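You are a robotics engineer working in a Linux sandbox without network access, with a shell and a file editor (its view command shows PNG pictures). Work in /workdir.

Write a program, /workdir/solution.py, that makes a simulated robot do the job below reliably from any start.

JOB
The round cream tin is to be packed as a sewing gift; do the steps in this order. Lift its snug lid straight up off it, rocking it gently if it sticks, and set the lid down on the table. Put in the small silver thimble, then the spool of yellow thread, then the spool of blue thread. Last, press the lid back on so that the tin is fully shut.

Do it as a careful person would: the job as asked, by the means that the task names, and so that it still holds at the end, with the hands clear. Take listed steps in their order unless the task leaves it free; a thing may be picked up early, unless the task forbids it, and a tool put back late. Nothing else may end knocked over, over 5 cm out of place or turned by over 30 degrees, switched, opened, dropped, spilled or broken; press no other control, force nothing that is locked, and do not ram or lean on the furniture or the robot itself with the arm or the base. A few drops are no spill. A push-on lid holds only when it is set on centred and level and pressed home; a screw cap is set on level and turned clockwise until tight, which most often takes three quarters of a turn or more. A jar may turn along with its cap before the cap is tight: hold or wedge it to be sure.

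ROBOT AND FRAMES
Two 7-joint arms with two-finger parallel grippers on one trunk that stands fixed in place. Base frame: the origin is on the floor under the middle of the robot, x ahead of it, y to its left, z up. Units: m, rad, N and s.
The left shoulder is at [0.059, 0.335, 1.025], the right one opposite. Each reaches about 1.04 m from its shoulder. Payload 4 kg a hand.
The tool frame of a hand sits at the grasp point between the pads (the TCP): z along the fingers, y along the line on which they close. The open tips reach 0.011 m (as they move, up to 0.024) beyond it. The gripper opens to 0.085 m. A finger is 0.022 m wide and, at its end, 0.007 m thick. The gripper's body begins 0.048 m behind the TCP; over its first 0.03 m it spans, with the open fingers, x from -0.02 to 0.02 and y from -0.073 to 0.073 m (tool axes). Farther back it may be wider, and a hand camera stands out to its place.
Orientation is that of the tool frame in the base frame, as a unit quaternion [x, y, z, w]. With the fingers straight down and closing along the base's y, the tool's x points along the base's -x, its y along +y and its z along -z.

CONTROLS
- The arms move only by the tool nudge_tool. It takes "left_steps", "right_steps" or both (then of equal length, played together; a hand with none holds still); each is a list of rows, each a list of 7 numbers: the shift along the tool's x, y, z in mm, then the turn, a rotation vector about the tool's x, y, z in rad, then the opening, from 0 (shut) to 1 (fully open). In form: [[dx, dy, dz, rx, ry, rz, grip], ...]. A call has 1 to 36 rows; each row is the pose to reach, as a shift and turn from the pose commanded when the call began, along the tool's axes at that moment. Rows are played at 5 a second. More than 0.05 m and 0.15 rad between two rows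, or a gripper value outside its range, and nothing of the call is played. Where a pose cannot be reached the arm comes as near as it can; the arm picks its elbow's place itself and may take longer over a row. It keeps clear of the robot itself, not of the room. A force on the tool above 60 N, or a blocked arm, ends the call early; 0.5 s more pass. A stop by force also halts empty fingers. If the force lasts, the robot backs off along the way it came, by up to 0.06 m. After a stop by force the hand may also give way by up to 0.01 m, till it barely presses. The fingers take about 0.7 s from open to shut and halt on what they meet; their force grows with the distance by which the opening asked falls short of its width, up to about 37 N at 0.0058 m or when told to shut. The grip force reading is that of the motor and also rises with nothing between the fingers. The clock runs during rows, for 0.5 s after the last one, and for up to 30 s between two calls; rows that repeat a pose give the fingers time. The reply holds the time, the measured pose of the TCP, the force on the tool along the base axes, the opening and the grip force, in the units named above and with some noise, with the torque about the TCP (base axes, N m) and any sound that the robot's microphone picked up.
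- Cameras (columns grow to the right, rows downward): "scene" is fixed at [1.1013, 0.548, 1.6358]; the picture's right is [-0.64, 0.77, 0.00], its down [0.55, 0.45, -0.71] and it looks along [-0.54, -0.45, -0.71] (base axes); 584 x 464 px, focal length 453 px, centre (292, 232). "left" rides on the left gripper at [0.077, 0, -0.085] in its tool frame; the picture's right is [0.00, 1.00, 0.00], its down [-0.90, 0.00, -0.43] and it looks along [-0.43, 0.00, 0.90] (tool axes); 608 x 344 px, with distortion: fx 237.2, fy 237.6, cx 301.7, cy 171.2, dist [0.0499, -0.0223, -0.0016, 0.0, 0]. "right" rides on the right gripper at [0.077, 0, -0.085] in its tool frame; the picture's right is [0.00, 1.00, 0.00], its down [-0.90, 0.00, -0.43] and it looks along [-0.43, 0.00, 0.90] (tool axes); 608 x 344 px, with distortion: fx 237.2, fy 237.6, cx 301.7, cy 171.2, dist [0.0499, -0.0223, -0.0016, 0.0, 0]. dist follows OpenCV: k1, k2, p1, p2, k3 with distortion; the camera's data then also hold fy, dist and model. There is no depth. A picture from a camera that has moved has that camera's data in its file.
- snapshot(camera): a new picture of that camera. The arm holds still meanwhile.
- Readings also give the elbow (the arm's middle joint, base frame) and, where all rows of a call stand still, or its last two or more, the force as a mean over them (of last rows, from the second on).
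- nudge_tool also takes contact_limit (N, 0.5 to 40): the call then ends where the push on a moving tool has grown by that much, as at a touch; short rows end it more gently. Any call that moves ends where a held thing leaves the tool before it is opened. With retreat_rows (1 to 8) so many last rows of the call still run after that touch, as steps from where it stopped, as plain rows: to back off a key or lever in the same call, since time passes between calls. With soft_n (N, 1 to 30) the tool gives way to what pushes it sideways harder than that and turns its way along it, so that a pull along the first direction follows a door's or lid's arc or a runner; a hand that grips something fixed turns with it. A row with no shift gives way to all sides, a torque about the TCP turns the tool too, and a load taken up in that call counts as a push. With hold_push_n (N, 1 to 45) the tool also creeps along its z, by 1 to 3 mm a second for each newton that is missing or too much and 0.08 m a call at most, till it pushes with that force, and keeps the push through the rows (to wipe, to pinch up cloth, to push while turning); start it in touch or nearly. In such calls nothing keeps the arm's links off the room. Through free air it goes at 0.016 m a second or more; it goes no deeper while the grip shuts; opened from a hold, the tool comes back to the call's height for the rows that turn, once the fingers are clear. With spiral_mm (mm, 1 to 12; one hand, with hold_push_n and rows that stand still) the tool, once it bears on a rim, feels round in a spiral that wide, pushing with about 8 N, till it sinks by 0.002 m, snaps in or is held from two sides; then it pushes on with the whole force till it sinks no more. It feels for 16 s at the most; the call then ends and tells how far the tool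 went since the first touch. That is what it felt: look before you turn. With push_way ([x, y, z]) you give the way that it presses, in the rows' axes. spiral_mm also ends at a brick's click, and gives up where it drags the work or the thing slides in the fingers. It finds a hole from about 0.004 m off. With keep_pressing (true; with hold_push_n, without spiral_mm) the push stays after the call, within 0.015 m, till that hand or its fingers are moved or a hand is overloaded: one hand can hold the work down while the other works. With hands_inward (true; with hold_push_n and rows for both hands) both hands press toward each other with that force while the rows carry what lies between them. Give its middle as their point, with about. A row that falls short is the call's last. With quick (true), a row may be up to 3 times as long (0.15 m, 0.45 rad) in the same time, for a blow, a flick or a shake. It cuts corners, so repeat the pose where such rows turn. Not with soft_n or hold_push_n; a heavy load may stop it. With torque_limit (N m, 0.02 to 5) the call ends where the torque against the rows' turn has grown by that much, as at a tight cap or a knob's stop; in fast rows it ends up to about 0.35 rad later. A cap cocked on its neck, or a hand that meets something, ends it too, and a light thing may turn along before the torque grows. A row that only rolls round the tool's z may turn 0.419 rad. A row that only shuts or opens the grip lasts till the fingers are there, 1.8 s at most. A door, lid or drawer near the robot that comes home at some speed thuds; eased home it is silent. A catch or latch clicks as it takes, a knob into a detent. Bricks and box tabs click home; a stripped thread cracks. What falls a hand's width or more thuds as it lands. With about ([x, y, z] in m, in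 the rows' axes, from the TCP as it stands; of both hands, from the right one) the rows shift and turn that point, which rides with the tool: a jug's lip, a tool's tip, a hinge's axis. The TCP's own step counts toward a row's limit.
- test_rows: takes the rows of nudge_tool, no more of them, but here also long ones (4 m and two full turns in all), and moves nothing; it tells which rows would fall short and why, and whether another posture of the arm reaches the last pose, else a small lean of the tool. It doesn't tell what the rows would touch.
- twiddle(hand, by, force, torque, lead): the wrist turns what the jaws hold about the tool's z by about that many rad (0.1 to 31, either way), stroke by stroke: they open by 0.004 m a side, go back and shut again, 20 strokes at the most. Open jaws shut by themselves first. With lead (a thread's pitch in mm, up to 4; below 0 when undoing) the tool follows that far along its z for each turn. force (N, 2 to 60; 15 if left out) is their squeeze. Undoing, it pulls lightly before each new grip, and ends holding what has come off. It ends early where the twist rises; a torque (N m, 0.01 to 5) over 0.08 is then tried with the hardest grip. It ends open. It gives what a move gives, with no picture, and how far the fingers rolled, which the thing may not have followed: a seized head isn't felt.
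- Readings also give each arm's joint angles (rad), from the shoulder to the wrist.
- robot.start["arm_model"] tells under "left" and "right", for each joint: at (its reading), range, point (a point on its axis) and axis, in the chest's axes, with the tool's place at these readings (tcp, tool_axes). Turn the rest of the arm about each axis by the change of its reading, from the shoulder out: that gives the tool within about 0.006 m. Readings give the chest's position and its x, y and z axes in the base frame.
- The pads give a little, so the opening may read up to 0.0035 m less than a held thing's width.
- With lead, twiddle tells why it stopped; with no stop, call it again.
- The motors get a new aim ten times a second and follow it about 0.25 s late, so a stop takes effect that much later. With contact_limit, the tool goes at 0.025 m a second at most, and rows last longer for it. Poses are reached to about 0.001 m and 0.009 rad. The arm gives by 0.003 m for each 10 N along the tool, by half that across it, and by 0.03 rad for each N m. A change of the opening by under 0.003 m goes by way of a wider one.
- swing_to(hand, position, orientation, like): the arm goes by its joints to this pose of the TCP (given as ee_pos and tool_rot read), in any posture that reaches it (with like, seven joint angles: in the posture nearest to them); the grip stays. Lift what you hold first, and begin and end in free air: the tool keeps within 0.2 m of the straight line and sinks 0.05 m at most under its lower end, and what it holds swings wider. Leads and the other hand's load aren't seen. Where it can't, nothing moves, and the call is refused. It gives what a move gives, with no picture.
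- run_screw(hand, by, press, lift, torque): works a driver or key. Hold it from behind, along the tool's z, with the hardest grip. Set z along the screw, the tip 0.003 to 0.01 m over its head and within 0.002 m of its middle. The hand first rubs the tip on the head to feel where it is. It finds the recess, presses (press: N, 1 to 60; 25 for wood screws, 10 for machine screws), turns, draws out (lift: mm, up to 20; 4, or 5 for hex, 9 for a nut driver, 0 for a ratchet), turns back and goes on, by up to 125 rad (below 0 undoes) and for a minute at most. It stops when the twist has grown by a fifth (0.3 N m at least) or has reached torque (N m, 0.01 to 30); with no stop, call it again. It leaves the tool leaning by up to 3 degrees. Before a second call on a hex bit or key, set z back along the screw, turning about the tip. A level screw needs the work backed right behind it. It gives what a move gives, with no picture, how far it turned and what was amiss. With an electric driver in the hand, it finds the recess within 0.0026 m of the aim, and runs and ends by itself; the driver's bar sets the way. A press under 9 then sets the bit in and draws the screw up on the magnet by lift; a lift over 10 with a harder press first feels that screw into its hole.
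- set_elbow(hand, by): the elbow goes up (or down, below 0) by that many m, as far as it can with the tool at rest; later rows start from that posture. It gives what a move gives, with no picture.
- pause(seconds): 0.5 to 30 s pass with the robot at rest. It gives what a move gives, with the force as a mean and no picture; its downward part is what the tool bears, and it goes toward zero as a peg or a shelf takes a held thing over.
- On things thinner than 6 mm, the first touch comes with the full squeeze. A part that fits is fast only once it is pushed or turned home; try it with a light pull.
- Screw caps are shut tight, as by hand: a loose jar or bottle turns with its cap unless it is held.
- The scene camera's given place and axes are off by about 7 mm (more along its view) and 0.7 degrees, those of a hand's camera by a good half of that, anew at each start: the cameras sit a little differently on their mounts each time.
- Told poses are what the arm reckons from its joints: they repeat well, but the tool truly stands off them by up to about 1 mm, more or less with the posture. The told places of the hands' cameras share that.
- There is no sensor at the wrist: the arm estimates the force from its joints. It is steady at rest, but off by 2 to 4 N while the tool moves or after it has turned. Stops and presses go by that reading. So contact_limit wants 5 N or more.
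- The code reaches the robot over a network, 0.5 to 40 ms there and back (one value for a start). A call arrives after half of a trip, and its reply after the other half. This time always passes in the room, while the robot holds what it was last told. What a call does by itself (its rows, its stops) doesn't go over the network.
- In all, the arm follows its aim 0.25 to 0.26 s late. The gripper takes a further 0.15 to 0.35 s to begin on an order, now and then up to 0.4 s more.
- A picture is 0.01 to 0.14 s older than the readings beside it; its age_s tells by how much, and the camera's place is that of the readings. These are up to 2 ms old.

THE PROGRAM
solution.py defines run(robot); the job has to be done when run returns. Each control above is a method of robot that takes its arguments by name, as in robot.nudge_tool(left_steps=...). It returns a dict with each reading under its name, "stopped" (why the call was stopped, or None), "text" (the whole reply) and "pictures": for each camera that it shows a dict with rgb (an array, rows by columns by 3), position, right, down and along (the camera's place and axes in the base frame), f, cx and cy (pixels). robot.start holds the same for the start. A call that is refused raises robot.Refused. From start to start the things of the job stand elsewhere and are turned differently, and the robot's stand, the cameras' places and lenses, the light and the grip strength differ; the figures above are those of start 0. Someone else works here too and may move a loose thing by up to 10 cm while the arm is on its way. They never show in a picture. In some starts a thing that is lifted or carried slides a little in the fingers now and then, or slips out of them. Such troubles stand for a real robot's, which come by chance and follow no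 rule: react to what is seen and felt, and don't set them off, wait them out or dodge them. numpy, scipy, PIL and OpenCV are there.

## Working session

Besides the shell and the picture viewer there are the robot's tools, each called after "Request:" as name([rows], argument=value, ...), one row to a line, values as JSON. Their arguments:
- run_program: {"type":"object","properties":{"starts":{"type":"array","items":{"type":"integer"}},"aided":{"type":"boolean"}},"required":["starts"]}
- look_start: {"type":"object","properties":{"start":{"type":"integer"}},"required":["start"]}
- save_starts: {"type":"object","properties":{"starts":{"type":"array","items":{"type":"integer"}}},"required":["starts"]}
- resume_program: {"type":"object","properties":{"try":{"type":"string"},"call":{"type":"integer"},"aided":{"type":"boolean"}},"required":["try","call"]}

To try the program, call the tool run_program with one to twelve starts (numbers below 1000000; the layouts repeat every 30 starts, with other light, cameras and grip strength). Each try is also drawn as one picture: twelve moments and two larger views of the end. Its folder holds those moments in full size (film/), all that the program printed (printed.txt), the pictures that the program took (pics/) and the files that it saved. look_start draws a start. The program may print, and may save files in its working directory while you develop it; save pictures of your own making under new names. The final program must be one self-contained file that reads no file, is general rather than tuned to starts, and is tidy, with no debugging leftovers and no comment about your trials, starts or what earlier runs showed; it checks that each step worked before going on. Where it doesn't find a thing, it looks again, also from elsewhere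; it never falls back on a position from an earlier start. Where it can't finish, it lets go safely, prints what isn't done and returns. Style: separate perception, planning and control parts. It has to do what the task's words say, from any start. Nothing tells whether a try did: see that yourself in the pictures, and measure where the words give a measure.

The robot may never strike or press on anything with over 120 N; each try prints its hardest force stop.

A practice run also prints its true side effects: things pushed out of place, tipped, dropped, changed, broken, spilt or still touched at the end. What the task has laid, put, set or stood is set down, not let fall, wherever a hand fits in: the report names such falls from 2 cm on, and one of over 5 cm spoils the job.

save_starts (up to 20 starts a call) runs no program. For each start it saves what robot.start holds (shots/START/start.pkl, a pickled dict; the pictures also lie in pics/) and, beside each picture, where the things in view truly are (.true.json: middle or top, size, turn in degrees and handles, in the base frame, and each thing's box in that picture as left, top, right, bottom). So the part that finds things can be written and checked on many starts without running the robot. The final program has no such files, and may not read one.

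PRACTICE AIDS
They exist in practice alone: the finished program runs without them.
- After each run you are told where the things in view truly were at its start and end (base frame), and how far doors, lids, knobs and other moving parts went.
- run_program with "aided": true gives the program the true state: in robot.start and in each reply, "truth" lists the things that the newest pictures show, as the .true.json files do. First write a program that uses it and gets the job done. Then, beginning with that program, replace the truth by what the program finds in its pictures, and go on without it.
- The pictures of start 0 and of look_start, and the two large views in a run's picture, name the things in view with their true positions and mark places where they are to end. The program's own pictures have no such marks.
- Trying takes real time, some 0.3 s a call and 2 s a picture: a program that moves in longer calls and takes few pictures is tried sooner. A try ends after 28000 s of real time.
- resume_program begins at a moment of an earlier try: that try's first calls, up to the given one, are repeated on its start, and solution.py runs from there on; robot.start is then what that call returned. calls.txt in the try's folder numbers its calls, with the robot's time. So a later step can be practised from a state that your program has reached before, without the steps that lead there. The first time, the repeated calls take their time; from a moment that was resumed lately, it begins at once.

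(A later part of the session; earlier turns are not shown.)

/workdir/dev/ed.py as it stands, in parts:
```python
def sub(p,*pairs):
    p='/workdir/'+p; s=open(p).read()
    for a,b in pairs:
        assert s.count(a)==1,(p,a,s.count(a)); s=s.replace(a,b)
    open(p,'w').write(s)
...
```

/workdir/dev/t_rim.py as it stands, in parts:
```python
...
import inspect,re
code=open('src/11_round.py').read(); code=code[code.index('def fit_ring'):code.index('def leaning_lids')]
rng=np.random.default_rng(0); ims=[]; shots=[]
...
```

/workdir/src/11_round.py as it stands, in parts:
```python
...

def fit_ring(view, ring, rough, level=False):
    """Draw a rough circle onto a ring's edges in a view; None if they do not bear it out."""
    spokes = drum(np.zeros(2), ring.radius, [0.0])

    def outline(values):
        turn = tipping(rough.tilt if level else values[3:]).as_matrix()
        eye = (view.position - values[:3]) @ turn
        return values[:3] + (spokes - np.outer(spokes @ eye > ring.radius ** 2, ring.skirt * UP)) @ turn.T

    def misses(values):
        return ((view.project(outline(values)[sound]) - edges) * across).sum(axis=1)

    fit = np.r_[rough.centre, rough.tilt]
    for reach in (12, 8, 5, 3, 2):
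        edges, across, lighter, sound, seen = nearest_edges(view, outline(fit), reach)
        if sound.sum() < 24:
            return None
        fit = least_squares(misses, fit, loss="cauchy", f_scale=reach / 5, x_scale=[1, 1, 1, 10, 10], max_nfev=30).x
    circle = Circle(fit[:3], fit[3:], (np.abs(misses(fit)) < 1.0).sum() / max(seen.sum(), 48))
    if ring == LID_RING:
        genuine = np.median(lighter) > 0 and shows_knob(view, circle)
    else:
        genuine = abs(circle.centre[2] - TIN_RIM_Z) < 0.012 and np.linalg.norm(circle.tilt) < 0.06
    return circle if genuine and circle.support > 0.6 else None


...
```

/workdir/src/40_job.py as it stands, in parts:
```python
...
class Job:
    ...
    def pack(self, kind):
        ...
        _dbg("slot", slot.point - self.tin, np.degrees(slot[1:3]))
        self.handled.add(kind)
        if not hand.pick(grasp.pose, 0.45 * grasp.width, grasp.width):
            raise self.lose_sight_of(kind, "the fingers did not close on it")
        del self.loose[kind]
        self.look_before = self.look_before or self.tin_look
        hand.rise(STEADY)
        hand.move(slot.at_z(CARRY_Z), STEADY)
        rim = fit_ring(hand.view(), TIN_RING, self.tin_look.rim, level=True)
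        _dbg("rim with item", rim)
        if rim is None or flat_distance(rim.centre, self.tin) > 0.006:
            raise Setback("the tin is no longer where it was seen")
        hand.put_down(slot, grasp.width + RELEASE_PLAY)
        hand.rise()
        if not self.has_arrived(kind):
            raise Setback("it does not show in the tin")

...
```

```bash
cd /workdir; cat > /tmp/e.py <<'EOF'
import sys; sys.path.insert(0,'dev')
from ed import *
sub('src/11_round.py',
 ("def fit_ring(view, ring, rough, level=False):", "def fit_ring(view, ring, rough, level=False, least_support=0.6):"),
 ("circle.support > 0.6 else None", "circle.support > least_support else None"))
sub('src/40_job.py',
 ("self.tin_look.rim, level=True)", "self.tin_look.rim, level=True, least_support=0.5)"))
EOF
python /tmp/e.py; sh dev/build.sh final; awk 'length>120' solution.py; grep -n _dbg solution.py; cat src/00_common.py src/10_view.py src/12_items.py src/13_room.py
```

```text
1617 solution.py
"""Pack the sewing tin: lid off, thimble and two spools in, lid pressed home."""

from functools import partial
from itertools import chain
from typing import NamedTuple, Optional

import cv2
import numpy as np
from scipy import ndimage
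from scipy.optimize import least_squares, minimize
from scipy.spatial.transform import Rotation

# =============================================================================
# Dimensions (m, rad)
# =============================================================================

UP = np.array([0.0, 0.0, 1.0])
LEVEL = np.zeros(2)
TABLE_Z = 0.78

TIN_RADIUS = 0.098
TIN_RIM_Z = TABLE_Z + 0.085
TIN_FLOOR_Z = TABLE_Z + 0.004
BUTTON_RADIUS = 0.011
BUTTON_HEIGHT = 0.004

# A lid's place is the middle of its lower edge; its heights count from there.
LID_RADIUS = 0.101
LID_HOME_Z = TABLE_Z + 0.071
LID_EDGE = 0.016
LID_HEIGHT = 0.018
KNOB_RADIUS = 0.011
KNOB_WAIST = 0.029
KNOB_TOP = 0.034

SIDES = ("left", "right")
OTHER_SIDE = {"left": "right", "right": "left"}
OUTWARD = {"left": 1.0, "right": -1.0}
SHOULDER = {side: np.array([0.06, 0.333 * OUTWARD[side], 1.025]) for side in SIDES}
ARM_LENGTH = 0.724          # shoulder to wrist, the elbow still slightly bent
HAND_LENGTH = 0.3235        # wrist to pinch point
PINCH_DEPTH = 0.014         # TCP to pinch point
TIP_DEPTH = 0.010           # pinch point to finger tips
FINGER_HALF_WIDTH = 0.011
CAMERA_PLACE = np.array([0.077, 0.0, -0.085 - PINCH_DEPTH])
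FULL_OPENING = 0.085


class Kind(NamedTuple):
    """A small round thing that goes into the tin."""
    name: str
    grip_height: float
    profile: tuple          # (height, radius) of its base, of both ends of its body, and of its top

    @property
    def radius(self):
        return self.profile[0][1]

    @property
    def length(self):
        return self.profile[-1][0]


SPOOL_PROFILE = ((0.0, 0.014), (0.005, 0.0115), (0.038, 0.0115), (0.042, 0.014))
THIMBLE = Kind("thimble", 0.014, ((0.0, 0.009), (0.0, 0.0086), (0.019, 0.0066), (0.022, 0.0045)))
YELLOW_SPOOL = Kind("yellow spool", 0.020, SPOOL_PROFILE)
BLUE_SPOOL = Kind("blue spool", 0.020, SPOOL_PROFILE)
PACKING_ORDER = (THIMBLE, YELLOW_SPOOL, BLUE_SPOOL)


class Item(NamedTuple):
    """Where such a thing rests: the point under its middle and, if it lies, the way it points."""
    kind: Kind
    foot: np.ndarray
    heading: Optional[float] = None


class Setback(Exception):
    """A step went wrong; it may be tried again."""


def at_height(places, z):
    flat = np.asarray(places, float)[..., :2]
    return np.concatenate([flat, np.full(flat.shape[:-1] + (1,), z)], axis=-1)


def flat_distance(a, b):
    gap = np.asarray(a)[..., :2] - np.asarray(b)[..., :2]
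    return np.hypot(gap[..., 0], gap[..., 1])


def unit(vectors):
    return vectors / (np.linalg.norm(vectors, axis=-1, keepdims=True) + 1e-12)


def tipping(tilt):
    """The rotation that tips the vertical toward the way of a level vector, by an angle of its length."""
    return Rotation.from_rotvec(np.cross(UP, at_height(tilt, 0.0)))


def tip_reach(opening):
    """How far the finger tips stand beyond the TCP at this opening."""
    return np.sqrt(0.057 ** 2 - (opening / 2 - 0.006) ** 2) - 0.033


# =============================================================================
# Perception: cameras
# =============================================================================

class View:
    """A picture together with the geometry of its camera."""

    def __init__(self, picture, mount_error=(0.0, 0.0, 0.0, 0.0)):
        """mount_error: the camera's shift along its own axes, then its roll."""
        axes = np.array([picture["right"], picture["down"], picture["along"]], float)
        self.rgb = np.asarray(picture["rgb"], np.float32)
        self.position = picture["position"] + mount_error[:3] @ axes
        self.axes = Rotation.from_rotvec(mount_error[3] * axes[2]).apply(axes)
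        self.focal = np.array([picture["f"], picture.get("fy", picture["f"])], float)
        self.centre = np.array([picture["cx"], picture["cy"]], float) - 0.5
        self.distortion = np.array(picture.get("dist", np.zeros(5)), float)
        self.clear = np.ones(self.rgb.shape[:2], np.float32)

    def distorted(self, flat):
        k1, k2, p1, p2, k3 = self.distortion
        x, y = flat[..., 0], flat[..., 1]
        square = np.minimum(x * x + y * y, 2.6)
        gain = 1 + square * (k1 + square * (k2 + square * k3))
        return np.stack([x * gain + 2 * p1 * x * y + p2 * (square + 2 * x * x),
                         y * gain + 2 * p2 * x * y + p1 * (square + 2 * y * y)], axis=-1)

    def project(self, points):
        local = (points - self.position) @ self.axes.T
        flat = np.clip(local[..., :2] / np.maximum(local[..., 2:], 1e-4), -8, 8)
        return self.distorted(flat) * self.focal + self.centre

    def sees(self, points):
        return sample(self.clear, self.project(points)) > 0.99

    def blank(self, corners):
        """Ignore the part of the picture that a convex body covers."""
        outline = cv2.convexHull(self.project(corners).round().astype(np.int32))
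        cv2.fillConvexPoly(self.clear, outline, 0)
        cv2.polylines(self.clear, [outline], True, 0, 4)


class Tool(NamedTuple):
    """A hand as its readings give it."""
    tcp: np.ndarray
    rotation: Rotation
    opening: float

    def to_base(self, points):
        return self.tcp + self.rotation.apply(points)


def hand_view(picture, tool, mount_error):
    """The view of a hand's camera, corrected by its mount's error, with the fingers blanked out."""
    view = View(picture, mount_error)
    for block in finger_blocks(tool.opening):
        view.blank(tool.to_base(block))
    return view


def finger_blocks(opening):
    """Corners of convex blocks that cover the fingers and their links, in tool axes."""
    gap, tip = opening / 2, tip_reach(opening)
    sections = [(0.011, [(gap, tip - 0.002), (gap + 0.007, tip - 0.002), (gap + 0.007, tip - 0.038),
                         (gap, tip - 0.038)]),
                (0.008, [(gap + 0.007, tip - 0.006), (gap + 0.013, tip - 0.008), (gap + 0.016, tip - 0.018),
                         (gap + 0.016, tip - 0.045), (gap + 0.002, tip - 0.045)]),
                (0.014, [(gap + 0.002, tip - 0.044), (gap + 0.006, tip - 0.037), (gap + 0.016, tip - 0.041),
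                         (0.024, -0.09), (0.002, -0.09)]),
                (0.013, [(gap + 0.008, tip - 0.044), (gap + 0.028, tip - 0.046), (gap + 0.035, tip - 0.052),
                         (0.072, -0.09), (0.012, -0.09)]),
                (0.020, [(0.0, -0.073), (0.06, -0.073), (0.06, -0.09), (0.0, -0.09)])]
    return [np.array([(x, side * y, z) for x in (-half_width, half_width) for y, z in outline])
            for half_width, outline in sections for side in (-1, 1)]


def sample(image, pixels):
    """An image's values at pixels (..., 2) that need not be whole; zero outside it."""
    count = pixels.size // 2
    table = np.resize(np.asarray(pixels, np.float32), (count // 256 + 1, 256, 2))
    values = cv2.remap(image, table, None, cv2.INTER_LINEAR)
    return values.reshape((-1,) + image.shape[2:])[:count].reshape(pixels.shape[:-1] + image.shape[2:])


def find_mount_error(picture, tool):
    """How clearly the light strips on the pads' sides show, and by them how the hand's camera sits off its place."""
    inner, outer = tool.opening / 2 + 0.0012, tool.opening / 2 + 0.0065
    rear = tip_reach(tool.opening) - 0.0375
    lengthwise = rear + np.linspace(0.002, 0.022, 8)
    edges = ([(inner, z, 1, 0) for z in lengthwise] + [(outer, z, -1, 0) for z in lengthwise]
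             + [(y, rear, 0, 1) for y in np.linspace(inner + 0.001, outer - 0.001, 8)])
    points = tool.to_base([(FINGER_HALF_WIDTH, side * y, z) for y, z, _, _ in edges for side in (-1, 1)])
    inward = tool.rotation.apply([(0, side * y, z) for _, _, y, z in edges for side in (-1, 1)])
    view = View(picture)
    lightness = cv2.GaussianBlur(view.rgb.min(axis=2), (0, 0), 0.8)

    def contrast(shifts, roll, step):
        unroll = Rotation.from_rotvec(roll * view.axes[2]).as_matrix()
        offsets = points - view.position - (shifts @ view.axes)[..., None, :]
        light, dark = (sample(lightness, view.project(view.position + (offsets + way * inward) @ unroll))
                       for way in (step, -step))
        return np.arcsinh((light - dark) / 8).mean(axis=-1)

    grid = 0.001 * np.mgrid[-14:15, -14:15, -22:23:2].reshape(3, -1).T
    start = np.r_[grid[np.argmax(contrast(grid, 0.0, 0.001))], 0.0]
    simplex = start + np.eye(5, 4) * [0.0005, 0.0005, 0.001, 0.01]
    best = minimize(lambda error: -contrast(error[:3], error[3], 0.0005), start, method="Nelder-Mead",
                    options={"initial_simplex": simplex, "xatol": 5e-5})
    return -best.fun, best.x


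CELL = 0.0025
WORK_AREA = np.moveaxis(np.mgrid[0.15:1.05:CELL, -0.9:0.9:CELL], 0, -1)


def area_around(centre, reach, cell=CELL):
    return centre[:2] + np.moveaxis(np.mgrid[-reach:reach:cell, -reach:reach:cell], 0, -1)


def from_above(view, image, area, z):
    """An image as it would look from straight above if all of it lay at height z, and where it is known."""
    pixels = view.project(at_height(area, z)).astype(np.float32)
    seen = cv2.remap(view.clear, pixels, None, cv2.INTER_NEAREST)
    return cv2.remap(image, pixels, None, cv2.INTER_LINEAR, borderMode=cv2.BORDER_REPLICATE), seen


def peaks(values, area, least, apart, count):
    """The cells with the highest values, no two of them close together, the highest first."""
    values, found = values.copy(), []
    while len(found) < count and values.max() > least:
        found.append(area[np.unravel_index(np.argmax(values), values.shape)])
        values[flat_distance(area, found[-1]) < apart] = -np.inf
    return found


def drum(centre, radius, heights):
    """Points around an upright cylinder at these heights."""
    angles = np.linspace(0, 2 * np.pi, 96, endpoint=False)
    ring = centre[:2] + radius * np.c_[np.cos(angles), np.sin(angles)]
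    return np.concatenate([at_height(ring, z) for z in heights])


def tones(image, blur):
    """Per pixel, on a log scale: how blue rather than red, how green, and how light it is."""
    red, green, blue = cv2.split(np.log(cv2.GaussianBlur(image, (0, 0), blur) + 25))
    return np.dstack([blue - red, 2 * green - blue - red, green])


def edge_field(view):
    """Per pixel, an edge's strength (0 to 1) times the cosine and sine of twice its angle."""
    image = cv2.GaussianBlur(np.sqrt(view.rgb + 10), (0, 0), 0.6)
    gx, gy = (cv2.Scharr(image, -1, *order, scale=1 / 32) for order in ((1, 0), (0, 1)))
    square = (gx * gx + gy * gy).sum(axis=2)
    field = np.dstack([(gy * gy - gx * gx).sum(axis=2), -(2 * gx * gy).sum(axis=2)])
    return field * (view.clear / (square + 0.35 * np.sqrt(square) + 0.02))[..., None]


# =============================================================================
# Perception: thimble and spools
# =============================================================================

TRACE, FAINT, LIKELY, CLEAR, SURE = 0.2, 0.33, 0.43, 0.55, 0.7     # grades of a sighting's score
BLUENESS, YELLOWNESS = np.float32([-1, 0, 1]), np.float32([-1.5, 2.5, -1])


class Sighting(NamedTuple):
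    item: Item
    score: float


def ramp(values, low, high):
    return np.clip((values - low) / (high - low), 0, 1)


def log_colours(view):
    """Per pixel, its colour and how that differs from the usual one around it, on a log scale."""
    own = np.log(cv2.GaussianBlur(view.rgb, (0, 0), 0.7) + 12)
    return own, own - np.log(cv2.medianBlur(view.rgb.astype(np.uint8), 61) + np.float32(12))


class Drafts:
    """How an item would show in a view, for rows of (x, y) if it stands or (x, y, heading) if it lies."""

    HALF_TURN = np.linspace(-90, 90, 9)

    def __init__(self, view, kind, places, z):
        self.view, self.lying = view, places.shape[1] == 3
        if self.lying:
            self.middles = at_height(places, z + kind.radius)
            axes = at_height(np.c_[np.cos(places[:, 2]), np.sin(places[:, 2])], 0.0)
        else:
            self.middles, axes = at_height(places, z + kind.length / 2), np.tile(UP, (len(places), 1))
        eye = view.position - self.middles
        self.eye_height = (eye * axes).sum(axis=1, keepdims=True)
        front = unit(eye - self.eye_height * axes)
        self.eye_radius = (eye * front).sum(axis=1, keepdims=True)
        self.frames = np.stack([front, np.cross(axes, front), axes], axis=1)
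        profile = np.array(kind.profile) - [kind.length / 2, 0]
        toward_eye = np.where(self.eye_height[..., None] > 0, profile, profile[::-1])
        self.far, self.near, self.face = (toward_eye[:, [index]] for index in (1, 2, 3))
        overhangs = self.face[..., 1:] > self.near[..., 1:]
        self.lip = np.where(overhangs, self.near * [1, 0] + self.face * [0, 1], self.face)

    def marks(self, levels, degrees):
        """Pixels at (height, radius) and angles round from the front, and which the near face does not hide."""
        height, radius, angles = np.broadcast_arrays(levels[..., 0], levels[..., 1], np.radians(degrees))
        x, y = radius * np.cos(angles), radius * np.sin(angles)
        share = (self.lip[..., 0] - height) / (self.eye_height - height + 1e-9)
        shown = (share <= 0) | (np.hypot(x + share * (self.eye_radius - x), y - share * y) > self.lip[..., 1])
        return self.view.project(self.middles[:, None] + np.stack([x, y, height], axis=-1) @ self.frames), shown

    def along_body(self, *shares):
        return self.far + np.array(shares)[:, None] * (self.near - self.far)

    def lengthwise(self, shares, angles):
        """Lines along the body at these angles; shares beyond 0 to 1 prolong them past its ends."""
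        return [self.marks(self.along_body(*shares), angle) for angle in angles]

    def outline(self):
        arcs = [(self.face, self.HALF_TURN + 180), (self.lip, self.HALF_TURN), (self.far, 0.9 * self.HALF_TURN)]
        return self.lengthwise(np.linspace(0, 1, 6), (-88, 88)) + [self.marks(*arc) for arc in arcs]

    def body(self):
        """Pixels on the body by [place, stripe, step along it], and which of them show."""
        stripes = self.lengthwise((0.12, 0.37, 0.62, 0.85), (-50, -25, 0, 25, 50))
        return [np.stack(parts, axis=1) for parts in zip(*stripes)]

    def near_face(self):
        return self.marks(self.face * [1, 0.7], np.arange(0, 360, 45))[0]

    def halo(self):
        """Pixels all around the item; the first six lie just beyond its two ends."""
        before, beyond = self.along_body(-0.1) + [0, 0.005], self.along_body(1.2) + [0, 0.006]
        ends, corners = np.array([-22, 0, 22]), np.array([-90, -68, -45, 45, 68, 90])
        parts = [(before, ends), (beyond, ends + 180), (before, corners), (beyond, corners + 180),
                 (self.along_body(0.35, 0.35, 0.7, 0.7) + [0, 0.005], [-90, 90] * 2)]
        return np.concatenate([self.marks(*part)[0] for part in parts], axis=1)


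class Finder:
    """Fits one kind of item to a view, by its outline and by evidence (0 to 1 per pixel) of its body."""

    def __init__(self, view, kind, evidence):
        self.view, self.kind = view, kind
        self.edges, self.evidence = edge_field(view), evidence * view.clear

    def edge_match(self, lines):
        """From -1 to 1: how well edges run along these lines rather than across them."""
        steps = np.concatenate([np.diff(pixels, axis=1) for pixels, _ in lines], axis=1)
        starts = np.concatenate([pixels[:, :-1] for pixels, _ in lines], axis=1)
        lengths = np.concatenate([shown[:, 1:] for _, shown in lines], axis=1) * np.linalg.norm(steps, axis=2)
        angles = 2 * np.arctan2(steps[..., 1], steps[..., 0])
        field = sample(self.edges, starts + steps / 2)
        return np.average(field[..., 0] * np.cos(angles) + field[..., 1] * np.sin(angles), 1, lengths + 1e-6)

    def on_body(self, drafts):
        pixels, shown = drafts.body()
        return (sample(self.evidence, pixels) * shown).sum(axis=(1, 2)) / (shown.sum(axis=(1, 2)) + 1)

    def cues(self, drafts):
        """(weight, values) for all that speaks for or against each draft, besides its outline."""
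        raise NotImplementedError

    def scores(self, places, z):
        drafts = Drafts(self.view, self.kind, places, z)
        cues = [(1.0, self.edge_match(drafts.outline())), (-0.08, drafts.lying), *self.cues(drafts)]
        return sum(weight * values for weight, values in cues)

    def polish(self, place, z):
        """Climb from a rough place to the best match nearby."""
        moves = np.reshape(np.meshgrid(*[[0, -1, 1, -2, 2]] * len(place)), (len(place), -1)).T * [1, 1, 80][:len(place)]
        for step in (0.0012, 0.0006, 0.0003):
            scores = self.scores(place + step * moves, z)
            place = place + step * moves[np.argmax(scores)]
        return Sighting(Item(self.kind, at_height(place, z), *place[2:]), scores.max())

    def recheck(self, item):
        place = item.foot[:2] if item.heading is None else np.r_[item.foot[:2], item.heading]
        return self.polish(place, item.foot[2])

    def seeds(self, area, allowed, z):
        """Cells where the evidence forms a patch that is no larger than the item."""
        evidence, seen = from_above(self.view, cv2.blur(self.evidence, (3, 3)), area, z + self.kind.radius)
        evidence = cv2.GaussianBlur(evidence * seen, (0, 0), 0.003 / CELL)
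        span = int(0.95 * self.kind.length / CELL)
        ring = cv2.circle(np.zeros((2 * span + 1,) * 2, np.uint8), (span, span), span, 1)
        around = 0.1 + 0.3 * cv2.dilate(evidence, ring) + cv2.filter2D(evidence, -1, ring / ring.sum())
        return peaks(allowed * evidence / around * cv2.blur(seen, (span, span)) ** 2, area, 0.6, 0.022, 20)

    def search(self, area, allowed, z):
        """Sightings, standing and lying, among the allowed cells of a level area."""
        reach = self.kind.radius + 0.006
        standing = np.mgrid[-reach:reach:0.0015, -reach:reach:0.0015].reshape(2, -1).T
        lying = np.mgrid[-reach:reach:0.003, -reach:reach:0.003, 0:2 * np.pi:np.pi / 8].reshape(3, -1).T
        return [self.polish(places[np.argmax(self.scores(places, z))], z) for seed in self.seeds(area, allowed, z)
                for places in (standing + seed, lying + np.r_[seed, 0])]


class SpoolFinder(Finder):
    """A spool shows by the colour of its thread, which must not run on past its ends."""

    def __init__(self, view, kind):
        own, extra = log_colours(view)
        red, green, blue = cv2.split(own)
        if kind == BLUE_SPOOL:
            thread = ramp(np.minimum(blue - red, 3 * (green - red)), 0.3, 0.8)
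        else:
            thread = ramp(np.minimum(extra @ YELLOWNESS, green - blue - 1.2 * np.abs(red - green)), 0.08, 0.35)
        super().__init__(view, kind, thread)

    def cues(self, drafts):
        around = sample(self.evidence, drafts.halo())
        runs_on = ramp(around[:, :6].mean(axis=1), 0.2, 0.6)
        return [(0.5, self.on_body(drafts)), (-0.5, around.mean(axis=1)), (-0.25, runs_on)]


class ThimbleFinder(Finder):
    """The thimble mirrors what is around it: it is grey or dark, with a lengthwise shine, on a calm, warm ground."""

    def __init__(self, view):
        own, extra = log_colours(view)
        colourless = view.clear * (1 - ramp(np.maximum(1.5 * own @ BLUENESS, np.abs(own @ YELLOWNESS)), 0.2, 0.35))
        dark = colourless * ramp(-extra[..., 1], 0.08, 0.35) * ramp(extra @ BLUENESS, -0.35, -0.15)
        self.grey = colourless * ramp(extra @ BLUENESS, 0.02, 0.2)
        self.tones = tones(view.rgb, 0.7)
        super().__init__(view, THIMBLE, 0.6 * self.grey + 0.4 * dark)

    def shine_cues(self, drafts):
        light = sample(self.tones, drafts.body()[0])[..., 2]
        stripes = light.mean(axis=2)
        gleam = stripes[:, 1:-1].max(axis=1) - stripes[:, [0, -1]].max(axis=1)
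        across, along = np.ptp(stripes, axis=1), light.std(axis=2).mean(axis=1)
        return [(0.1, np.tanh(gleam / 0.3)), (0.22, np.tanh(across / 0.4)), (-0.22, np.tanh(along / 0.2))]

    def ground_cues(self, drafts):
        halo = drafts.halo()
        ground, seen = sample(self.tones, halo) * [1, 1, 0.2], sample(self.view.clear, halo) + 0.05
        usual = (ground * seen[..., None]).sum(axis=1, keepdims=True) / seen.sum(axis=1)[:, None, None]
        unrest = np.sqrt(np.average(np.square(ground - usual).sum(axis=2), 1, seen))
        cold = np.average(ramp(ground[..., 0], -0.05, 0.1), 1, seen)
        return [(-0.43, ramp(unrest, 0.0, 0.25)), (-0.4, cold), (-0.33, sample(self.grey, halo).mean(axis=1))]

    def cues(self, drafts):
        face = sample(self.evidence, drafts.near_face()).mean(axis=1)
        return [(0.27, self.on_body(drafts)), (0.15, face), *self.shine_cues(drafts), *self.ground_cues(drafts)]


class NewcomerFinder(Finder):
    """A thing that has come into the tin shows by what has changed there."""

    def __init__(self, view, kind, change):
        super().__init__(view, kind, change)
        self.edges *= cv2.dilate(cv2.blur(change, (5, 5)), np.ones((9, 9), np.uint8))[..., None]

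    def cues(self, drafts):
        face, around = (sample(self.evidence, pixels).mean(axis=1) for pixels in (drafts.near_face(), drafts.halo()))
        return [(0.25, self.on_body(drafts)), (0.25, face), (-0.5, around)]


def finder_for(view, kind):
    return ThimbleFinder(view) if kind == THIMBLE else SpoolFinder(view, kind)


def sight_items(view, kind, area, tin, lid):
    """Sightings of an item outside the tin, on the table or on the lid."""
    view.blank(drum(tin, LID_RADIUS, (TABLE_Z, TIN_RIM_Z + 0.002)))
    view.blank(drum(lid, KNOB_RADIUS + 0.004, (lid[2] + LID_EDGE, lid[2] + KNOB_TOP)))
    finder = finder_for(view, kind)
    near = flat_distance(area, view.position) < 1.3 * (view.position[2] - TABLE_Z)
    on_lid = (flat_distance(area, lid) < LID_RADIUS) & (lid[2] == TABLE_Z)
    sightings = finder.search(area, near & ~on_lid, TABLE_Z) + finder.search(area, near & on_lid, TABLE_Z + LID_HEIGHT)
    _dbg("sight", kind, sightings)
    return sightings


def likeliest(sightings, least):
    return max(sightings + [Sighting(None, least)], key=lambda sighting: sighting.score).item


# =============================================================================
# Perception: free room on the table and in the tin
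# =============================================================================

def not_plain_wood(image, seen):
    """The cells of a top view that have another hue than wood, or lie on an outline stronger than its grain."""
    tone = tones(cv2.medianBlur(image.astype(np.uint8), 9).astype(np.float32), 1.0) * [1, 1, 0.4]
    rough = np.sqrt(np.square(np.gradient(tone, axis=(0, 1))).sum(axis=(0, 3))) * seen
    outlines, _ = ndimage.label(rough > 0.025)
    strong = np.isin(outlines, outlines[rough > 0.06])
    return seen & (strong | (tone[..., 0] > -0.04) | (tone[..., 0] + tone[..., 1] > 0.2))


def bare_table(views, tin):
    """Spots of plain wood, joined to where the tin stands, and how much room the lid would have there."""
    known = np.zeros(WORK_AREA.shape[:2], bool)
    taken = np.zeros_like(known)
    for view in views:
        image, seen = from_above(view, view.rgb, WORK_AREA, TABLE_Z)
        seen = ndimage.binary_erosion(seen, iterations=2)
        known |= seen
        taken |= not_plain_wood(image, seen)
    width = ndimage.distance_transform_edt(known & ~taken) * CELL
    patches, _ = ndimage.label(width > 0.015)
    joined = np.isin(patches, patches[(patches > 0) & (flat_distance(WORK_AREA, tin) < 2 * TIN_RADIUS)])
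    fits = joined & (width > LID_RADIUS)
    return at_height(WORK_AREA[fits], TABLE_Z), width[fits] - LID_RADIUS


def clutter_around(view, item, items):
    """Places near an item where something unknown lies on the table."""
    for other in items:
        reach, top = (0.004 + other.kind.radius, other.kind.length) if other.heading is None else (
            0.7 * other.kind.length, 2 * other.kind.radius)
        view.blank(drum(other.foot, reach, (other.foot[2], other.foot[2] + top)))
    area = area_around(item.foot, 0.07)
    image, seen = from_above(view, view.rgb, area, TABLE_Z + 0.005)
    foreign = not_plain_wood(image, ndimage.binary_erosion(seen, iterations=2))
    return area[::3, ::3][foreign[::3, ::3]]


def find_buttons(view, tin):
    """The places of the loose buttons on the tin's floor."""
    area = area_around(tin, 0.11, 0.001)
    votes = circle_votes(view, area, BUTTON_RADIUS - 0.0005, TIN_FLOOR_Z + BUTTON_HEIGHT - 0.001)
    return peaks(votes * (flat_distance(area, tin) < 0.08), area, 0.4, 0.016, 8)


class TinLook(NamedTuple):
    """A look down into the open tin."""
    side: str
    view: View
    rim: Circle


def sight_newcomer(kind, before, after):
    """Sightings of an item that has come into the tin between two looks by the same hand."""
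    floor, shift = drum(after.rim.centre, 0.06, [TIN_FLOOR_Z]), at_height(after.rim.centre - before.rim.centre, 0)
    old_floor = floor - shift if np.linalg.norm(shift) > 0.003 else floor
    warp, _ = cv2.findHomography(before.view.project(old_floor), after.view.project(floor))
    old = cv2.warpPerspective(before.view.rgb, warp, after.view.clear.shape[::-1])
    old, new = (cv2.GaussianBlur(np.log(image + 20), (0, 0), 1.0) for image in (old, after.view.rgb))
    old += cv2.GaussianBlur(new - old, (0, 0), 20.0)
    leeway = np.ones((3, 3), np.uint8)
    difference = new - np.clip(new, cv2.erode(old, leeway), cv2.dilate(old, leeway))
    solid = cv2.morphologyEx(cv2.medianBlur(np.linalg.norm(difference, axis=2), 5), cv2.MORPH_OPEN, np.ones((7, 7)))
    finder = NewcomerFinder(after.view, kind, ramp(solid, 0.04, 0.2))
    area = area_around(after.rim.centre, 0.14)
    sightings = finder.search(area, flat_distance(area, after.rim.centre) < 0.09, TIN_FLOOR_Z)
    _dbg("newcomer", kind, sightings)
    return sightings
```

```bash
cd /workdir; cat src/20_planning.py src/30_control.py
```

```text
# =============================================================================
# Planning
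# =============================================================================

FINGERS_DOWN = Rotation.from_quat([0.0, 1.0, 0.0, 0.0])
LEAST_TWIST, MOST_TWIST = np.radians([12, 320])
TWISTS = np.radians(np.arange(15, 271, 15))
PITCHES = np.radians([0, 7, -7, 14, -14, 21, -21, -28, -35])
APPROACH_PLAY, RELEASE_PLAY = 0.020, 0.009
AMPLE_ROOM = 0.014
CARRY_Z = TIN_RIM_Z + 0.052
LOOKOUT_Z = TABLE_Z + 0.27
HAND_GAP = 0.31


class Pose(NamedTuple):
    """A hand's pinch point, its turn about the vertical, its lean about the closing line, and a tilt of it all."""
    point: np.ndarray
    yaw: float
    pitch: float = 0.0
    tilt: np.ndarray = LEVEL

    def at(self, point):
        return self._replace(point=np.asarray(point, float))

    def at_z(self, z):
        return self.at(at_height(self.point, z))

    def raised(self, by):
        return self.at(self.point + tipping(self.tilt).apply(by * UP))


class Grasp(NamedTuple):
    """How a hand takes an item, and how wide that is between the fingers."""
    side: str
    item: Item
    pose: Pose
    width: float


class Obstacle(NamedTuple):
    """An upright cylinder, solid or only its wall."""
    centre: np.ndarray
    radius: float
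    top: float
    hollow: bool = False

    def distance(self, points):
        across = flat_distance(points, self.centre) - self.radius
        if self.hollow:
            across = np.abs(across) - 0.002
        above = points[..., 2] - self.top
        outside = np.hypot(np.maximum(across, 0), np.maximum(above, 0))
        return outside + np.minimum(np.maximum(across, above), 0)


def tin_obstacles(tin):
    return [Obstacle(tin, TIN_RADIUS - 0.002, TIN_RIM_Z, hollow=True)]


def lid_obstacles(lid):
    return [Obstacle(lid, LID_RADIUS, lid[2] + LID_HEIGHT), Obstacle(lid, KNOB_RADIUS, lid[2] + KNOB_TOP)]


def item_obstacles(item):
    kind = item.kind
    if item.heading is None:
        return [Obstacle(item.foot, kind.radius, item.foot[2] + kind.length)]
    along = kind.length / 4 * np.array([np.cos(item.heading), np.sin(item.heading), 0.0])
    return [Obstacle(item.foot + end * along, 1.2 * kind.radius, item.foot[2] + 2 * kind.radius)
            for end in (-1, 1)]


def button_obstacles(buttons):
    return [Obstacle(button, BUTTON_RADIUS, TIN_FLOOR_Z + BUTTON_HEIGHT) for button in buttons]


def clutter_obstacles(cells):
    return [Obstacle(cell, 0.004, TABLE_Z + 0.022) for cell in cells]


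def hand_rotation(yaw, pitch):
    yaw, pitch = np.broadcast_arrays(yaw, pitch)
    return Rotation.from_euler("ZY", np.stack([yaw, -pitch], axis=-1)) * FINGERS_DOWN


def bearing(side, point):
    way = np.asarray(point)[..., :2] - SHOULDER[side][:2]
    return np.arctan2(way[..., 1], way[..., 0])


def yaw_for(side, point, twist):
    """The wrist's range lies to one side of the arm's own bearing; twist counts into it."""
    return bearing(side, point) + OUTWARD[side] * twist


def twist_of(side, point, yaw):
    return (OUTWARD[side] * (yaw - bearing(side, point))) % (2 * np.pi)


def within_reach(side, point, rotation):
    wrist = point - rotation.apply(HAND_LENGTH * UP)
    return np.linalg.norm(wrist - SHOULDER[side], axis=-1) <= ARM_LENGTH


def tool_frame(side, pose):
    """TCP and rotation for a pose; beyond the arm's reach the hand leans out as little as will do."""
    way = bearing(side, pose.point)
    leans = np.radians(np.arange(0, 50, 0.25))[:, None] * [np.sin(way), -np.cos(way), 0.0]
    rotations = Rotation.from_rotvec(leans) * tipping(pose.tilt) * hand_rotation(pose.yaw, pose.pitch)
    reaches = within_reach(side, pose.point, rotations)
    rotation = rotations[int(np.argmax(reaches)) if reaches.any() else -1]
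    return pose.point - rotation.apply(PINCH_DEPTH * UP), rotation


def hand_spheres(opening):
    """Spheres (x, y, z, radius) that wrap the hand, in tool axes from the pinch point."""
    gap, tip = opening / 2, tip_reach(opening) - PINCH_DEPTH
    quarter = [(0.007, gap + 0.004, tip - 0.004, 0.0045), (0.003, gap + 0.007, tip - 0.015, 0.009),
               (0.003, gap + 0.007, tip - 0.027, 0.009), (0.003, gap + 0.007, tip - 0.039, 0.009),
               (0.006, gap + 0.010, tip - 0.053, 0.014), (0.003, gap + 0.028, tip - 0.057, 0.012),
               (0.003, 0.75 * gap + 0.036, tip - 0.070, 0.012), (0.003, 0.5 * gap + 0.045, tip - 0.084, 0.012),
               (0.003, 0.064, -0.100, 0.012), (0.000, 0.020, -0.082, 0.021)]
    fingers = [(sx * x, sy * y, z, r) for x, y, z, r in quarter for sx in (-1, 1) for sy in (-1, 1)]
    body, plug, camera = (0, 0, -0.135, 0.047), (-0.045, 0, -0.135, 0.022), (0.083, 0, -0.112, 0.024)
    return np.array(fingers + [body, plug, camera])


def placed_spheres(points, rotations, opening):
    spheres = hand_spheres(opening)
    centres = np.einsum("nij,sj->nsi", rotations.as_matrix(), spheres[:, :3])
    return centres + np.reshape(points, (-1, 1, 3)), spheres[:, 3]


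def hand_room(points, rotations, opening, obstacles):
    """The least gap between the hand and the obstacles at each pose, capped at what is ample."""
    centres, radii = placed_spheres(points, rotations, opening)
    room = np.full(len(centres), AMPLE_ROOM)
    for obstacle in obstacles:
        room = np.minimum(room, (obstacle.distance(centres) - radii).min(axis=1))
    return room


def lowest_pinch(pitch):
    """The pinch point's height over a surface when the finger tips just touch it."""
    return TIP_DEPTH * np.cos(pitch) + FINGER_HALF_WIDTH * abs(np.sin(pitch))


def grip_height(item, pitch):
    wanted = item.kind.grip_height if item.heading is None else item.kind.radius
    return max(wanted, lowest_pinch(pitch) + 0.003)


def hidden_by_tin(item, tin, points, rotations):
    """Whether the tin's wall stands between an item and the camera of a hand at these poses."""
    rays = points + rotations.apply(CAMERA_PLACE) - item.foot
    at_rim = item.foot + rays * (TIN_RIM_Z - item.foot[2]) / rays[..., 2:]
    return flat_distance(at_rim, tin) < min(TIN_RADIUS + 0.02, flat_distance(item.foot, tin))


def last_look_z(item):
    return item.foot[2] + item.kind.length + 0.02


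def ways_to_grip(side, item):
    """(width, twists, tolls): a standing item is gripped from any side, a lying one across or else by its ends."""
    if item.heading is None:
        yield 2 * item.kind.radius, TWISTS, 0.0005 * TWISTS
        return
    skews = np.tile([0.0, -0.17, 0.17], 2)
    for width, turn, toll in ((2 * item.kind.radius, 0.0, 0.0), (item.kind.length + 0.001, np.pi / 2, 0.007)):
        twists = twist_of(side, item.foot, item.heading + turn + np.repeat([0, np.pi], 3) + skews)
        usable = (twists > LEAST_TWIST) & (twists < MOST_TWIST)
        yield width, twists[usable], (toll + 0.0005 * twists + 0.012 * np.abs(skews))[usable]


def best_grasp(side, item, pitch, tin, obstacles, clutter):
    """The roomiest grasp at one pitch, as (merit, grasp); clutter may be flat, so it only sways the choice."""
    point, options = item.foot + grip_height(item, pitch) * UP, []
    for width, twists, tolls in ways_to_grip(side, item):
        yaws = yaw_for(side, point, twists)
        rotations = hand_rotation(yaws, pitch)
        merit = hand_room(point, rotations, width + APPROACH_PLAY, obstacles)
        merit[(merit < -0.003) | ~within_reach(side, point + 0.05 * UP, rotations)] = -np.inf
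        merit -= tolls + 0.005 * hidden_by_tin(item, tin, at_height(point, last_look_z(item)), rotations)
        best = np.argmax(merit + 0.4 * hand_room(point, rotations, width + APPROACH_PLAY, clutter))
        options.append((merit[best], Grasp(side, item, Pose(point, yaws[best], pitch), width)))
    return max(options, key=lambda option: option[0])


def hover_pose(grasp, tin):
    """A pose high over an item, turned as nearly like its grasp as lets the camera see it."""
    pose = grasp.pose._replace(pitch=0.0).at_z(CARRY_Z)
    yaws = np.r_[pose.yaw, yaw_for(grasp.side, pose.point, TWISTS)]
    hidden = hidden_by_tin(grasp.item, tin, pose.point, hand_rotation(yaws, 0.0))
    return pose._replace(yaw=yaws[np.argmin(np.abs(yaws - pose.yaw) + 10 * hidden)])


class SlotTable:
    """For spots on the tin's floor and turns of the hand: the room there is to set one item down."""

    def __init__(self, grasp, spots, obstacles):
        side, item, pitch = grasp.side, grasp.item, grasp.pose.pitch
        self.item, self.pitch, self.spots, self.opening = item, pitch, spots, grasp.width + RELEASE_PLAY
        self.radius = item.kind.radius if item.heading is None else 0.6 * item.kind.length
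        self.points = np.repeat(spots, len(TWISTS), axis=0) + grip_height(item, pitch) * UP
        twists = np.tile(TWISTS, len(spots))
        self.yaws = yaw_for(side, self.points, twists)
        self.rotations = hand_rotation(self.yaws, pitch)
        room = hand_room(self.points, self.rotations, self.opening, obstacles)
        over_rim = self.points * [1, 1, 0] + TIN_RIM_Z * UP
        room[~within_reach(side, over_rim, self.rotations)] = -np.inf
        self.room = (room - 0.0003 * twists).reshape(len(spots), -1)
        for obstacle in obstacles:
            gap = obstacle.distance(spots) - self.radius
            self.room = np.minimum(self.room, gap[:, None])

    def room_beside(self, earlier):
        """Room by [the earlier item's spot, this one's spot, twist]."""
        centres, radii = placed_spheres(self.points, self.rotations, self.opening)
        top = TIN_FLOOR_Z + earlier.item.kind.length
        low = (centres[..., 2] - radii).min(axis=0) < top + AMPLE_ROOM
        rooms = []
        for spot in self.spots:
            neighbour = Obstacle(spot, earlier.radius, top)
            fingers = (neighbour.distance(centres[:, low]) - radii[low]).min(axis=1).reshape(self.room.shape)
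            rooms.append(np.minimum(fingers, (neighbour.distance(self.spots) - self.radius)[:, None]))
        return np.array(rooms, np.float32)

    def pose(self, spot):
        index = spot * len(TWISTS) + int(np.argmax(self.room[spot]))
        return Pose(self.points[index], self.yaws[index], self.pitch)


def floor_spots(tin):
    steps = np.arange(-0.054, 0.055, 0.009)
    return np.array([(tin[0] + x, tin[1] + y, TIN_FLOOR_Z) for x in steps for y in steps if np.hypot(x, y) < 0.055])


def plan_grasp(item, tin, obstacles, sides, clutter=()):
    """The grasp with which an item can best be taken and also be set down in the tin, or None."""
    best_merit, best = -np.inf, None
    for side in sides:
        for pitch in PITCHES:
            toll = 0.01 * abs(pitch) + 0.1 * max(OUTWARD[side] * (tin[1] - item.foot[1]), 0)
            merit, grasp = best_grasp(side, item, pitch, tin, obstacles, clutter)
            if merit - toll > best_merit:
                slots = SlotTable(grasp, floor_spots(tin), tin_obstacles(tin))
                room = np.sort(slots.room.max(axis=1))[-len(slots.spots) // 4]
                merit += min(room - 0.008, 0) - toll
                if merit > best_merit and room > -0.008:
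                    best_merit, best = merit, grasp
    return best


def plan_slot(grasps, tin, obstacles):
    """The pose in which to set down the first of the grasped items so that the others fit in after it."""
    spots = floor_spots(tin)
    gaps = np.min([obstacle.distance(spots) for obstacle in obstacles], axis=0)
    spots = spots[np.argsort(-gaps)[:60]]
    tables = [SlotTable(grasp, spots, obstacles) for grasp in grasps]

    def along(values, *axes):
        return np.expand_dims(values, [axis for axis in range(len(tables)) if axis not in axes])

    merit = 0.0
    for turn, table in enumerate(tables):
        room = along(table.room.astype(np.float32), turn)
        for before in range(turn):
            room = np.minimum(room, along(table.room_beside(tables[before]), before, turn))
        merit = merit - np.exp(-np.maximum(room.max(axis=-1), -0.02 if turn else -0.1) / 0.003)
    return tables[0].pose(np.unravel_index(np.argmax(merit), merit.shape)[0])


def knob_grasp(side, lid, pitch, tilt=LEVEL):
    height = max(KNOB_WAIST, LID_HEIGHT + lowest_pinch(pitch) + 0.0015)
    return Pose(lid, yaw_for(side, lid, TWISTS[0]), pitch, tilt).raised(height)


def knob_pitch(side, places):
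    """The least pitch with which this arm can carry the lid level over all these places."""
    for pitch in np.radians(np.arange(0, 31, 3)):
        grasps = [knob_grasp(side, place, pitch).at_z(CARRY_Z + 0.01) for place in places]
        if all(within_reach(side, grasp.point, hand_rotation(grasp.yaw, pitch)) for grasp in grasps):
            break
    return pitch


def nearest_side(*places):
    return min(SIDES, key=lambda side: flat_distance(np.array(places), SHOULDER[side]).max())


def plan_parking(spots, margins, tin, lid, items):
    """The spot of bare table for the lid, well clear of the tin and the items, or None."""
    room = np.minimum(margins, flat_distance(spots, tin) - LID_RADIUS - TIN_RADIUS - 0.015)
    # The table's near edge can be faint against the floor, so the lid stays about as far in as the tin.
    room = np.minimum(room, spots[:, 0] - tin[0] + 0.055)
    for item in items:
        room = np.minimum(room, flat_distance(spots, item.foot) - LID_RADIUS - 0.035)
    stretch = np.min([np.maximum(flat_distance(spots, SHOULDER[side]), flat_distance(lid, SHOULDER[side]))
                      for side in SIDES], axis=0)
    merit = np.minimum(room, 0.03) - 0.02 * flat_distance(spots, tin) - 0.2 * np.maximum(stretch - 0.66, 0)
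    usable = (room > 0) & (stretch < 0.8)
    return spots[usable][np.argmax(merit[usable])] if usable.any() else None


def peering_pose(side, place, pitch=0.0):
    return knob_grasp(side, place, pitch).at_z(max(place[2], TIN_RIM_Z) + 0.075)


def lookout_pose(side, tin, ahead=-0.12, aside=HAND_GAP):
    """A pose high beside the tin from which the hand's camera overlooks the table; the plain one is out of the way."""
    point = at_height(tin[:2] + [ahead, OUTWARD[side] * aside], LOOKOUT_Z)
    return Pose(point, OUTWARD[side] * max(OUTWARD[side] * yaw_for(side, point, LEAST_TWIST), 0.0), 0.2)


def further_lookouts(tin):
    return [(side, lookout_pose(side, tin, ahead, aside))
            for ahead, aside in ((-0.1, 0.16), (0.02, 0.36), (-0.18, -0.03), (-0.1, 0.56)) for side in SIDES]


def reachable(place):
    return place[0] > 0.25 and flat_distance(place, SHOULDER[nearest_side(place)]) < 0.85


# =============================================================================
# Control: one hand
# =============================================================================

ROW_TIME = 0.2
MAX_ROWS = 36
FAST, STEADY, SLOW, PROBE, CREEP = 0.22, 0.15, 0.06, 0.025, 0.015
TURN_SPEED = 0.65
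TOUCH_FORCE = 6.0
PLAIN_POSTURE = [-0.3, 0.5, -0.4, 1.6, 0.2, 1.1, 2.5]


class Rig:
    """The robot, its latest readings, and what the lid's sounds have told."""

    def __init__(self, robot):
        self.robot = robot
        self.reading = robot.start
        self.lid_fast = True

    def call(self, control, **arguments):
        try:
            return getattr(self.robot, control)(**arguments)
        except self.robot.Refused as refusal:
            raise Setback(f"{control} was refused: {refusal}") from refusal

    def act(self, control, **arguments):
        """Run a control that moves or waits; gives why it ended early, or None."""
        self.reading = self.call(control, **arguments)
        heard = " ".join(line for line in self.reading["text"].splitlines() if line.startswith("heard"))
        if "pop" in heard or "snap" in heard:
            self.lid_fast = heard.rfind("snap") > heard.rfind("pop")
        return self.reading["stopped"] or ("a pose is out of reach" if "out of reach" in self.reading["text"] else None)

    def picture(self, camera):
        if self.reading is self.robot.start:
            return self.reading["pictures"][camera]
        return self.call("snapshot", camera=camera)["pictures"][camera]


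class Hand:
    """Moves one hand through poses. Rows count from the commanded pose, so that is tracked here."""

    def __init__(self, rig, side):
        self.rig, self.side = rig, side
        self.aim = (self.tcp, self.rotation)
        self.grip = min(self.opening / FULL_OPENING, 1.0)
        facing = self.rotation.apply([-1.0, 0.0, 0.0])
        twist = twist_of(side, self.point, np.arctan2(facing[1], facing[0]))
        self.pose = Pose(self.point, yaw_for(side, self.point, (twist + 1.0) % (2 * np.pi) - 1.0))
        self.taken_at = None
        self.mount = (0.0, np.zeros(4))

    def read(self, name):
        return self.rig.reading[f"{self.side}_{name}"]

    @property
    def tcp(self):
        return np.array(self.read("ee_pos"))

    @property
    def rotation(self):
        return Rotation.from_quat(self.read("tool_rot"))

    @property
    def point(self):
        return self.tcp + self.rotation.apply(PINCH_DEPTH * UP)

    @property
    def opening(self):
        return self.read("opening")

    @property
    def holding(self):
        return self.grip == 0 and self.opening > 0.006

    def view(self):
        picture, tool = self.rig.picture(self.side), Tool(self.tcp, self.rotation, self.opening)
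        if self.mount[0] < 2.0 and self.opening > 0.05:
            self.mount = max(self.mount, find_mount_error(picture, tool), key=lambda mount: mount[0])
        return hand_view(picture, tool, self.mount[1])

    def nudge(self, rows, **options):
        return self.rig.act("nudge_tool", **{f"{self.side}_steps": rows}, **options)

    def path_to(self, goal, speed, eased):
        start = self.pose
        swing = abs(goal.yaw - start.yaw) + abs(goal.pitch - start.pitch) + np.linalg.norm(goal.tilt - start.tilt)
        duration = max(np.linalg.norm(goal.point - start.point) / speed, swing / TURN_SPEED)
        fewest = int(duration / ROW_TIME) + 1 + 2 * eased
        for count in range(fewest, fewest + 60):
            rows = np.arange(count)
            pace = np.minimum(np.minimum(rows + 0.7, count - rows - 0.3), 2.4) if eased else np.ones(count)
            shares = np.cumsum(pace) / pace.sum()
            path = [Pose(*(a + share * (b - a) for a, b in zip(start, goal))) for share in shares]
            frames = [self.aim] + [tool_frame(self.side, pose) for pose in path]
            if all(np.linalg.norm(b[0] - a[0]) < 0.048 and (a[1].inv() * b[1]).magnitude() < 0.145
                   for a, b in zip(frames, frames[1:])):
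                break
        return path + [goal] * eased

    def play(self, path, **options):
        """Go through poses; gives why the hand stopped on the way, or None."""
        for first in range(0, len(path), MAX_ROWS):
            poses = path[first:first + MAX_ROWS]
            frames = [tool_frame(self.side, pose) for pose in poses]
            origin, back = self.aim[0], self.aim[1].inv()
            rows = [np.r_[1000 * back.apply(tcp - origin), (back * rotation).as_rotvec(), self.grip].tolist()
                    for tcp, rotation in frames]
            stop = self.nudge(rows, **options)
            if stop:
                misses = [np.linalg.norm(tcp - self.tcp) + 0.1 * (rotation.inv() * self.rotation).magnitude()
                          for tcp, rotation in frames]
                turning = (back * frames[-1][1]).magnitude() > 0.01 or (back * self.rotation).magnitude() > 0.03
                self.aim = (self.tcp, self.rotation if turning else frames[-1][1])
                self.pose = poses[np.argmin(misses)].at(self.point)
                return stop
            self.aim, self.pose = frames[-1], poses[-1]
        return None

    def check(self, stop):
        if self.taken_at is not None and not self.holding:
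            self.taken_at = None
            raise Setback("it slipped from the fingers")
        if stop:
            raise Setback(stop)

    def move(self, goal, speed=FAST, opening=None):
        if opening is not None:
            self.grip = opening / FULL_OPENING
        self.check(self.play(self.path_to(goal, speed, eased=True)))

    def feel(self, goal, speed=CREEP, force=TOUCH_FORCE):
        """Creep toward a pose; True if the hand met something before it got there."""
        stop = self.play(self.path_to(goal, speed, eased=False), contact_limit=force)
        touched = stop is not None and "force" in stop
        self.check(None if touched else stop)
        return touched

    def set_fingers(self, opening):
        self.grip, self.taken_at = opening / FULL_OPENING, None
        self.nudge([[0.0] * 6 + [self.grip]])

    def pick(self, grasp, narrowest, widest):
        """Come down on a thing and grip it; True if the fingers then hold something of its width."""
        if self.feel(grasp, PROBE) and self.point[2] > grasp.point[2] + 0.004:
            return False
        opening = self.opening
        self.set_fingers(0.0)
        if not narrowest < self.opening < widest + 0.0015:
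            self.set_fingers(opening)
            return False
        self.taken_at = grasp
        return True

    def put_down(self, pose, opening):
        """Lower what is held until it bears on something, and let go."""
        self.move(pose.at_z(min(pose.point[2] + 0.02, self.pose.point[2])), SLOW)
        if not self.feel(pose.raised(-0.012)):
            raise Setback("nothing bears it where it was to be set down")
        self.set_fingers(opening)

    def rise(self, speed=SLOW):
        if self.pose.point[2] < CARRY_Z - 0.001:
            self.move(self.pose.at_z(CARRY_Z), speed)

    def rock(self):
        """Tip what is held a little to all four sides."""
        tips = [(0, 1), (0, -1), (0, 0), (1, 0), (-1, 0), (0, 0)]
        rows = [[0.0, 0.0, 0.0, 0.035 * x, 0.05 * y, 0.0, self.grip] for x, y in tips for _ in range(2)]
        self.check(self.nudge(rows))

    def back_off(self):
        """Put back whatever is still held, and rise clear."""
        self.rise()
        if self.taken_at is not None:
            self.move(self.taken_at.at_z(CARRY_Z), STEADY)
            self.put_down(self.taken_at, self.opening + 0.014)
            self.rise()

    def untangle(self):
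        """If the shoulder or the wrist is turned over, near a joint's end, swing into the plain posture."""
        joints = self.read("joint angles")
        if min(joints[5], joints[6]) < 0 or max(abs(joints[0]), abs(joints[2])) > 1.8:
            tcp, rotation = tool_frame(self.side, self.pose)
            self.rig.act("swing_to", hand=self.side, position=tcp.tolist(),
                         orientation=rotation.as_quat().tolist(), like=PLAIN_POSTURE)
            self.aim = (self.tcp, self.rotation)
```

Request:
run_program(starts=[210])

```text
start 210: the program ran to its end; ended at 175 s after 101 calls; force stops 0; side effects: none; picture: runs/024_start210/film.png
truly, at the start (base frame, m): button tin middle [0.64, 0.05, 0.822], turned -90.0 degrees; thimble middle [0.632, 0.497, 0.791], turned 113.0 degrees; thread spool middle [0.559, -0.256, 0.801], turned 123.0 degrees; thread spool middle [0.747, -0.409, 0.801], turned 54.0 degrees; lid middle [0.64, 0.05, 0.868], turned -90.0 degrees
truly, at the end (base frame, m): button tin middle [0.64, 0.05, 0.822], turned -90.0 degrees; lid middle [0.64, 0.05, 0.868], turned -90.0 degrees; white dish middle [0.84, 0.31, 0.79], turned -90.0 degrees
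truly, parts that move: chain-nose pliers grip turns from 21 (shut) to 0 (open) degrees: 20.8 at the start, 20.8 to 20.8 on the way, 20.8 at the end
The tin is packed and shut.
```

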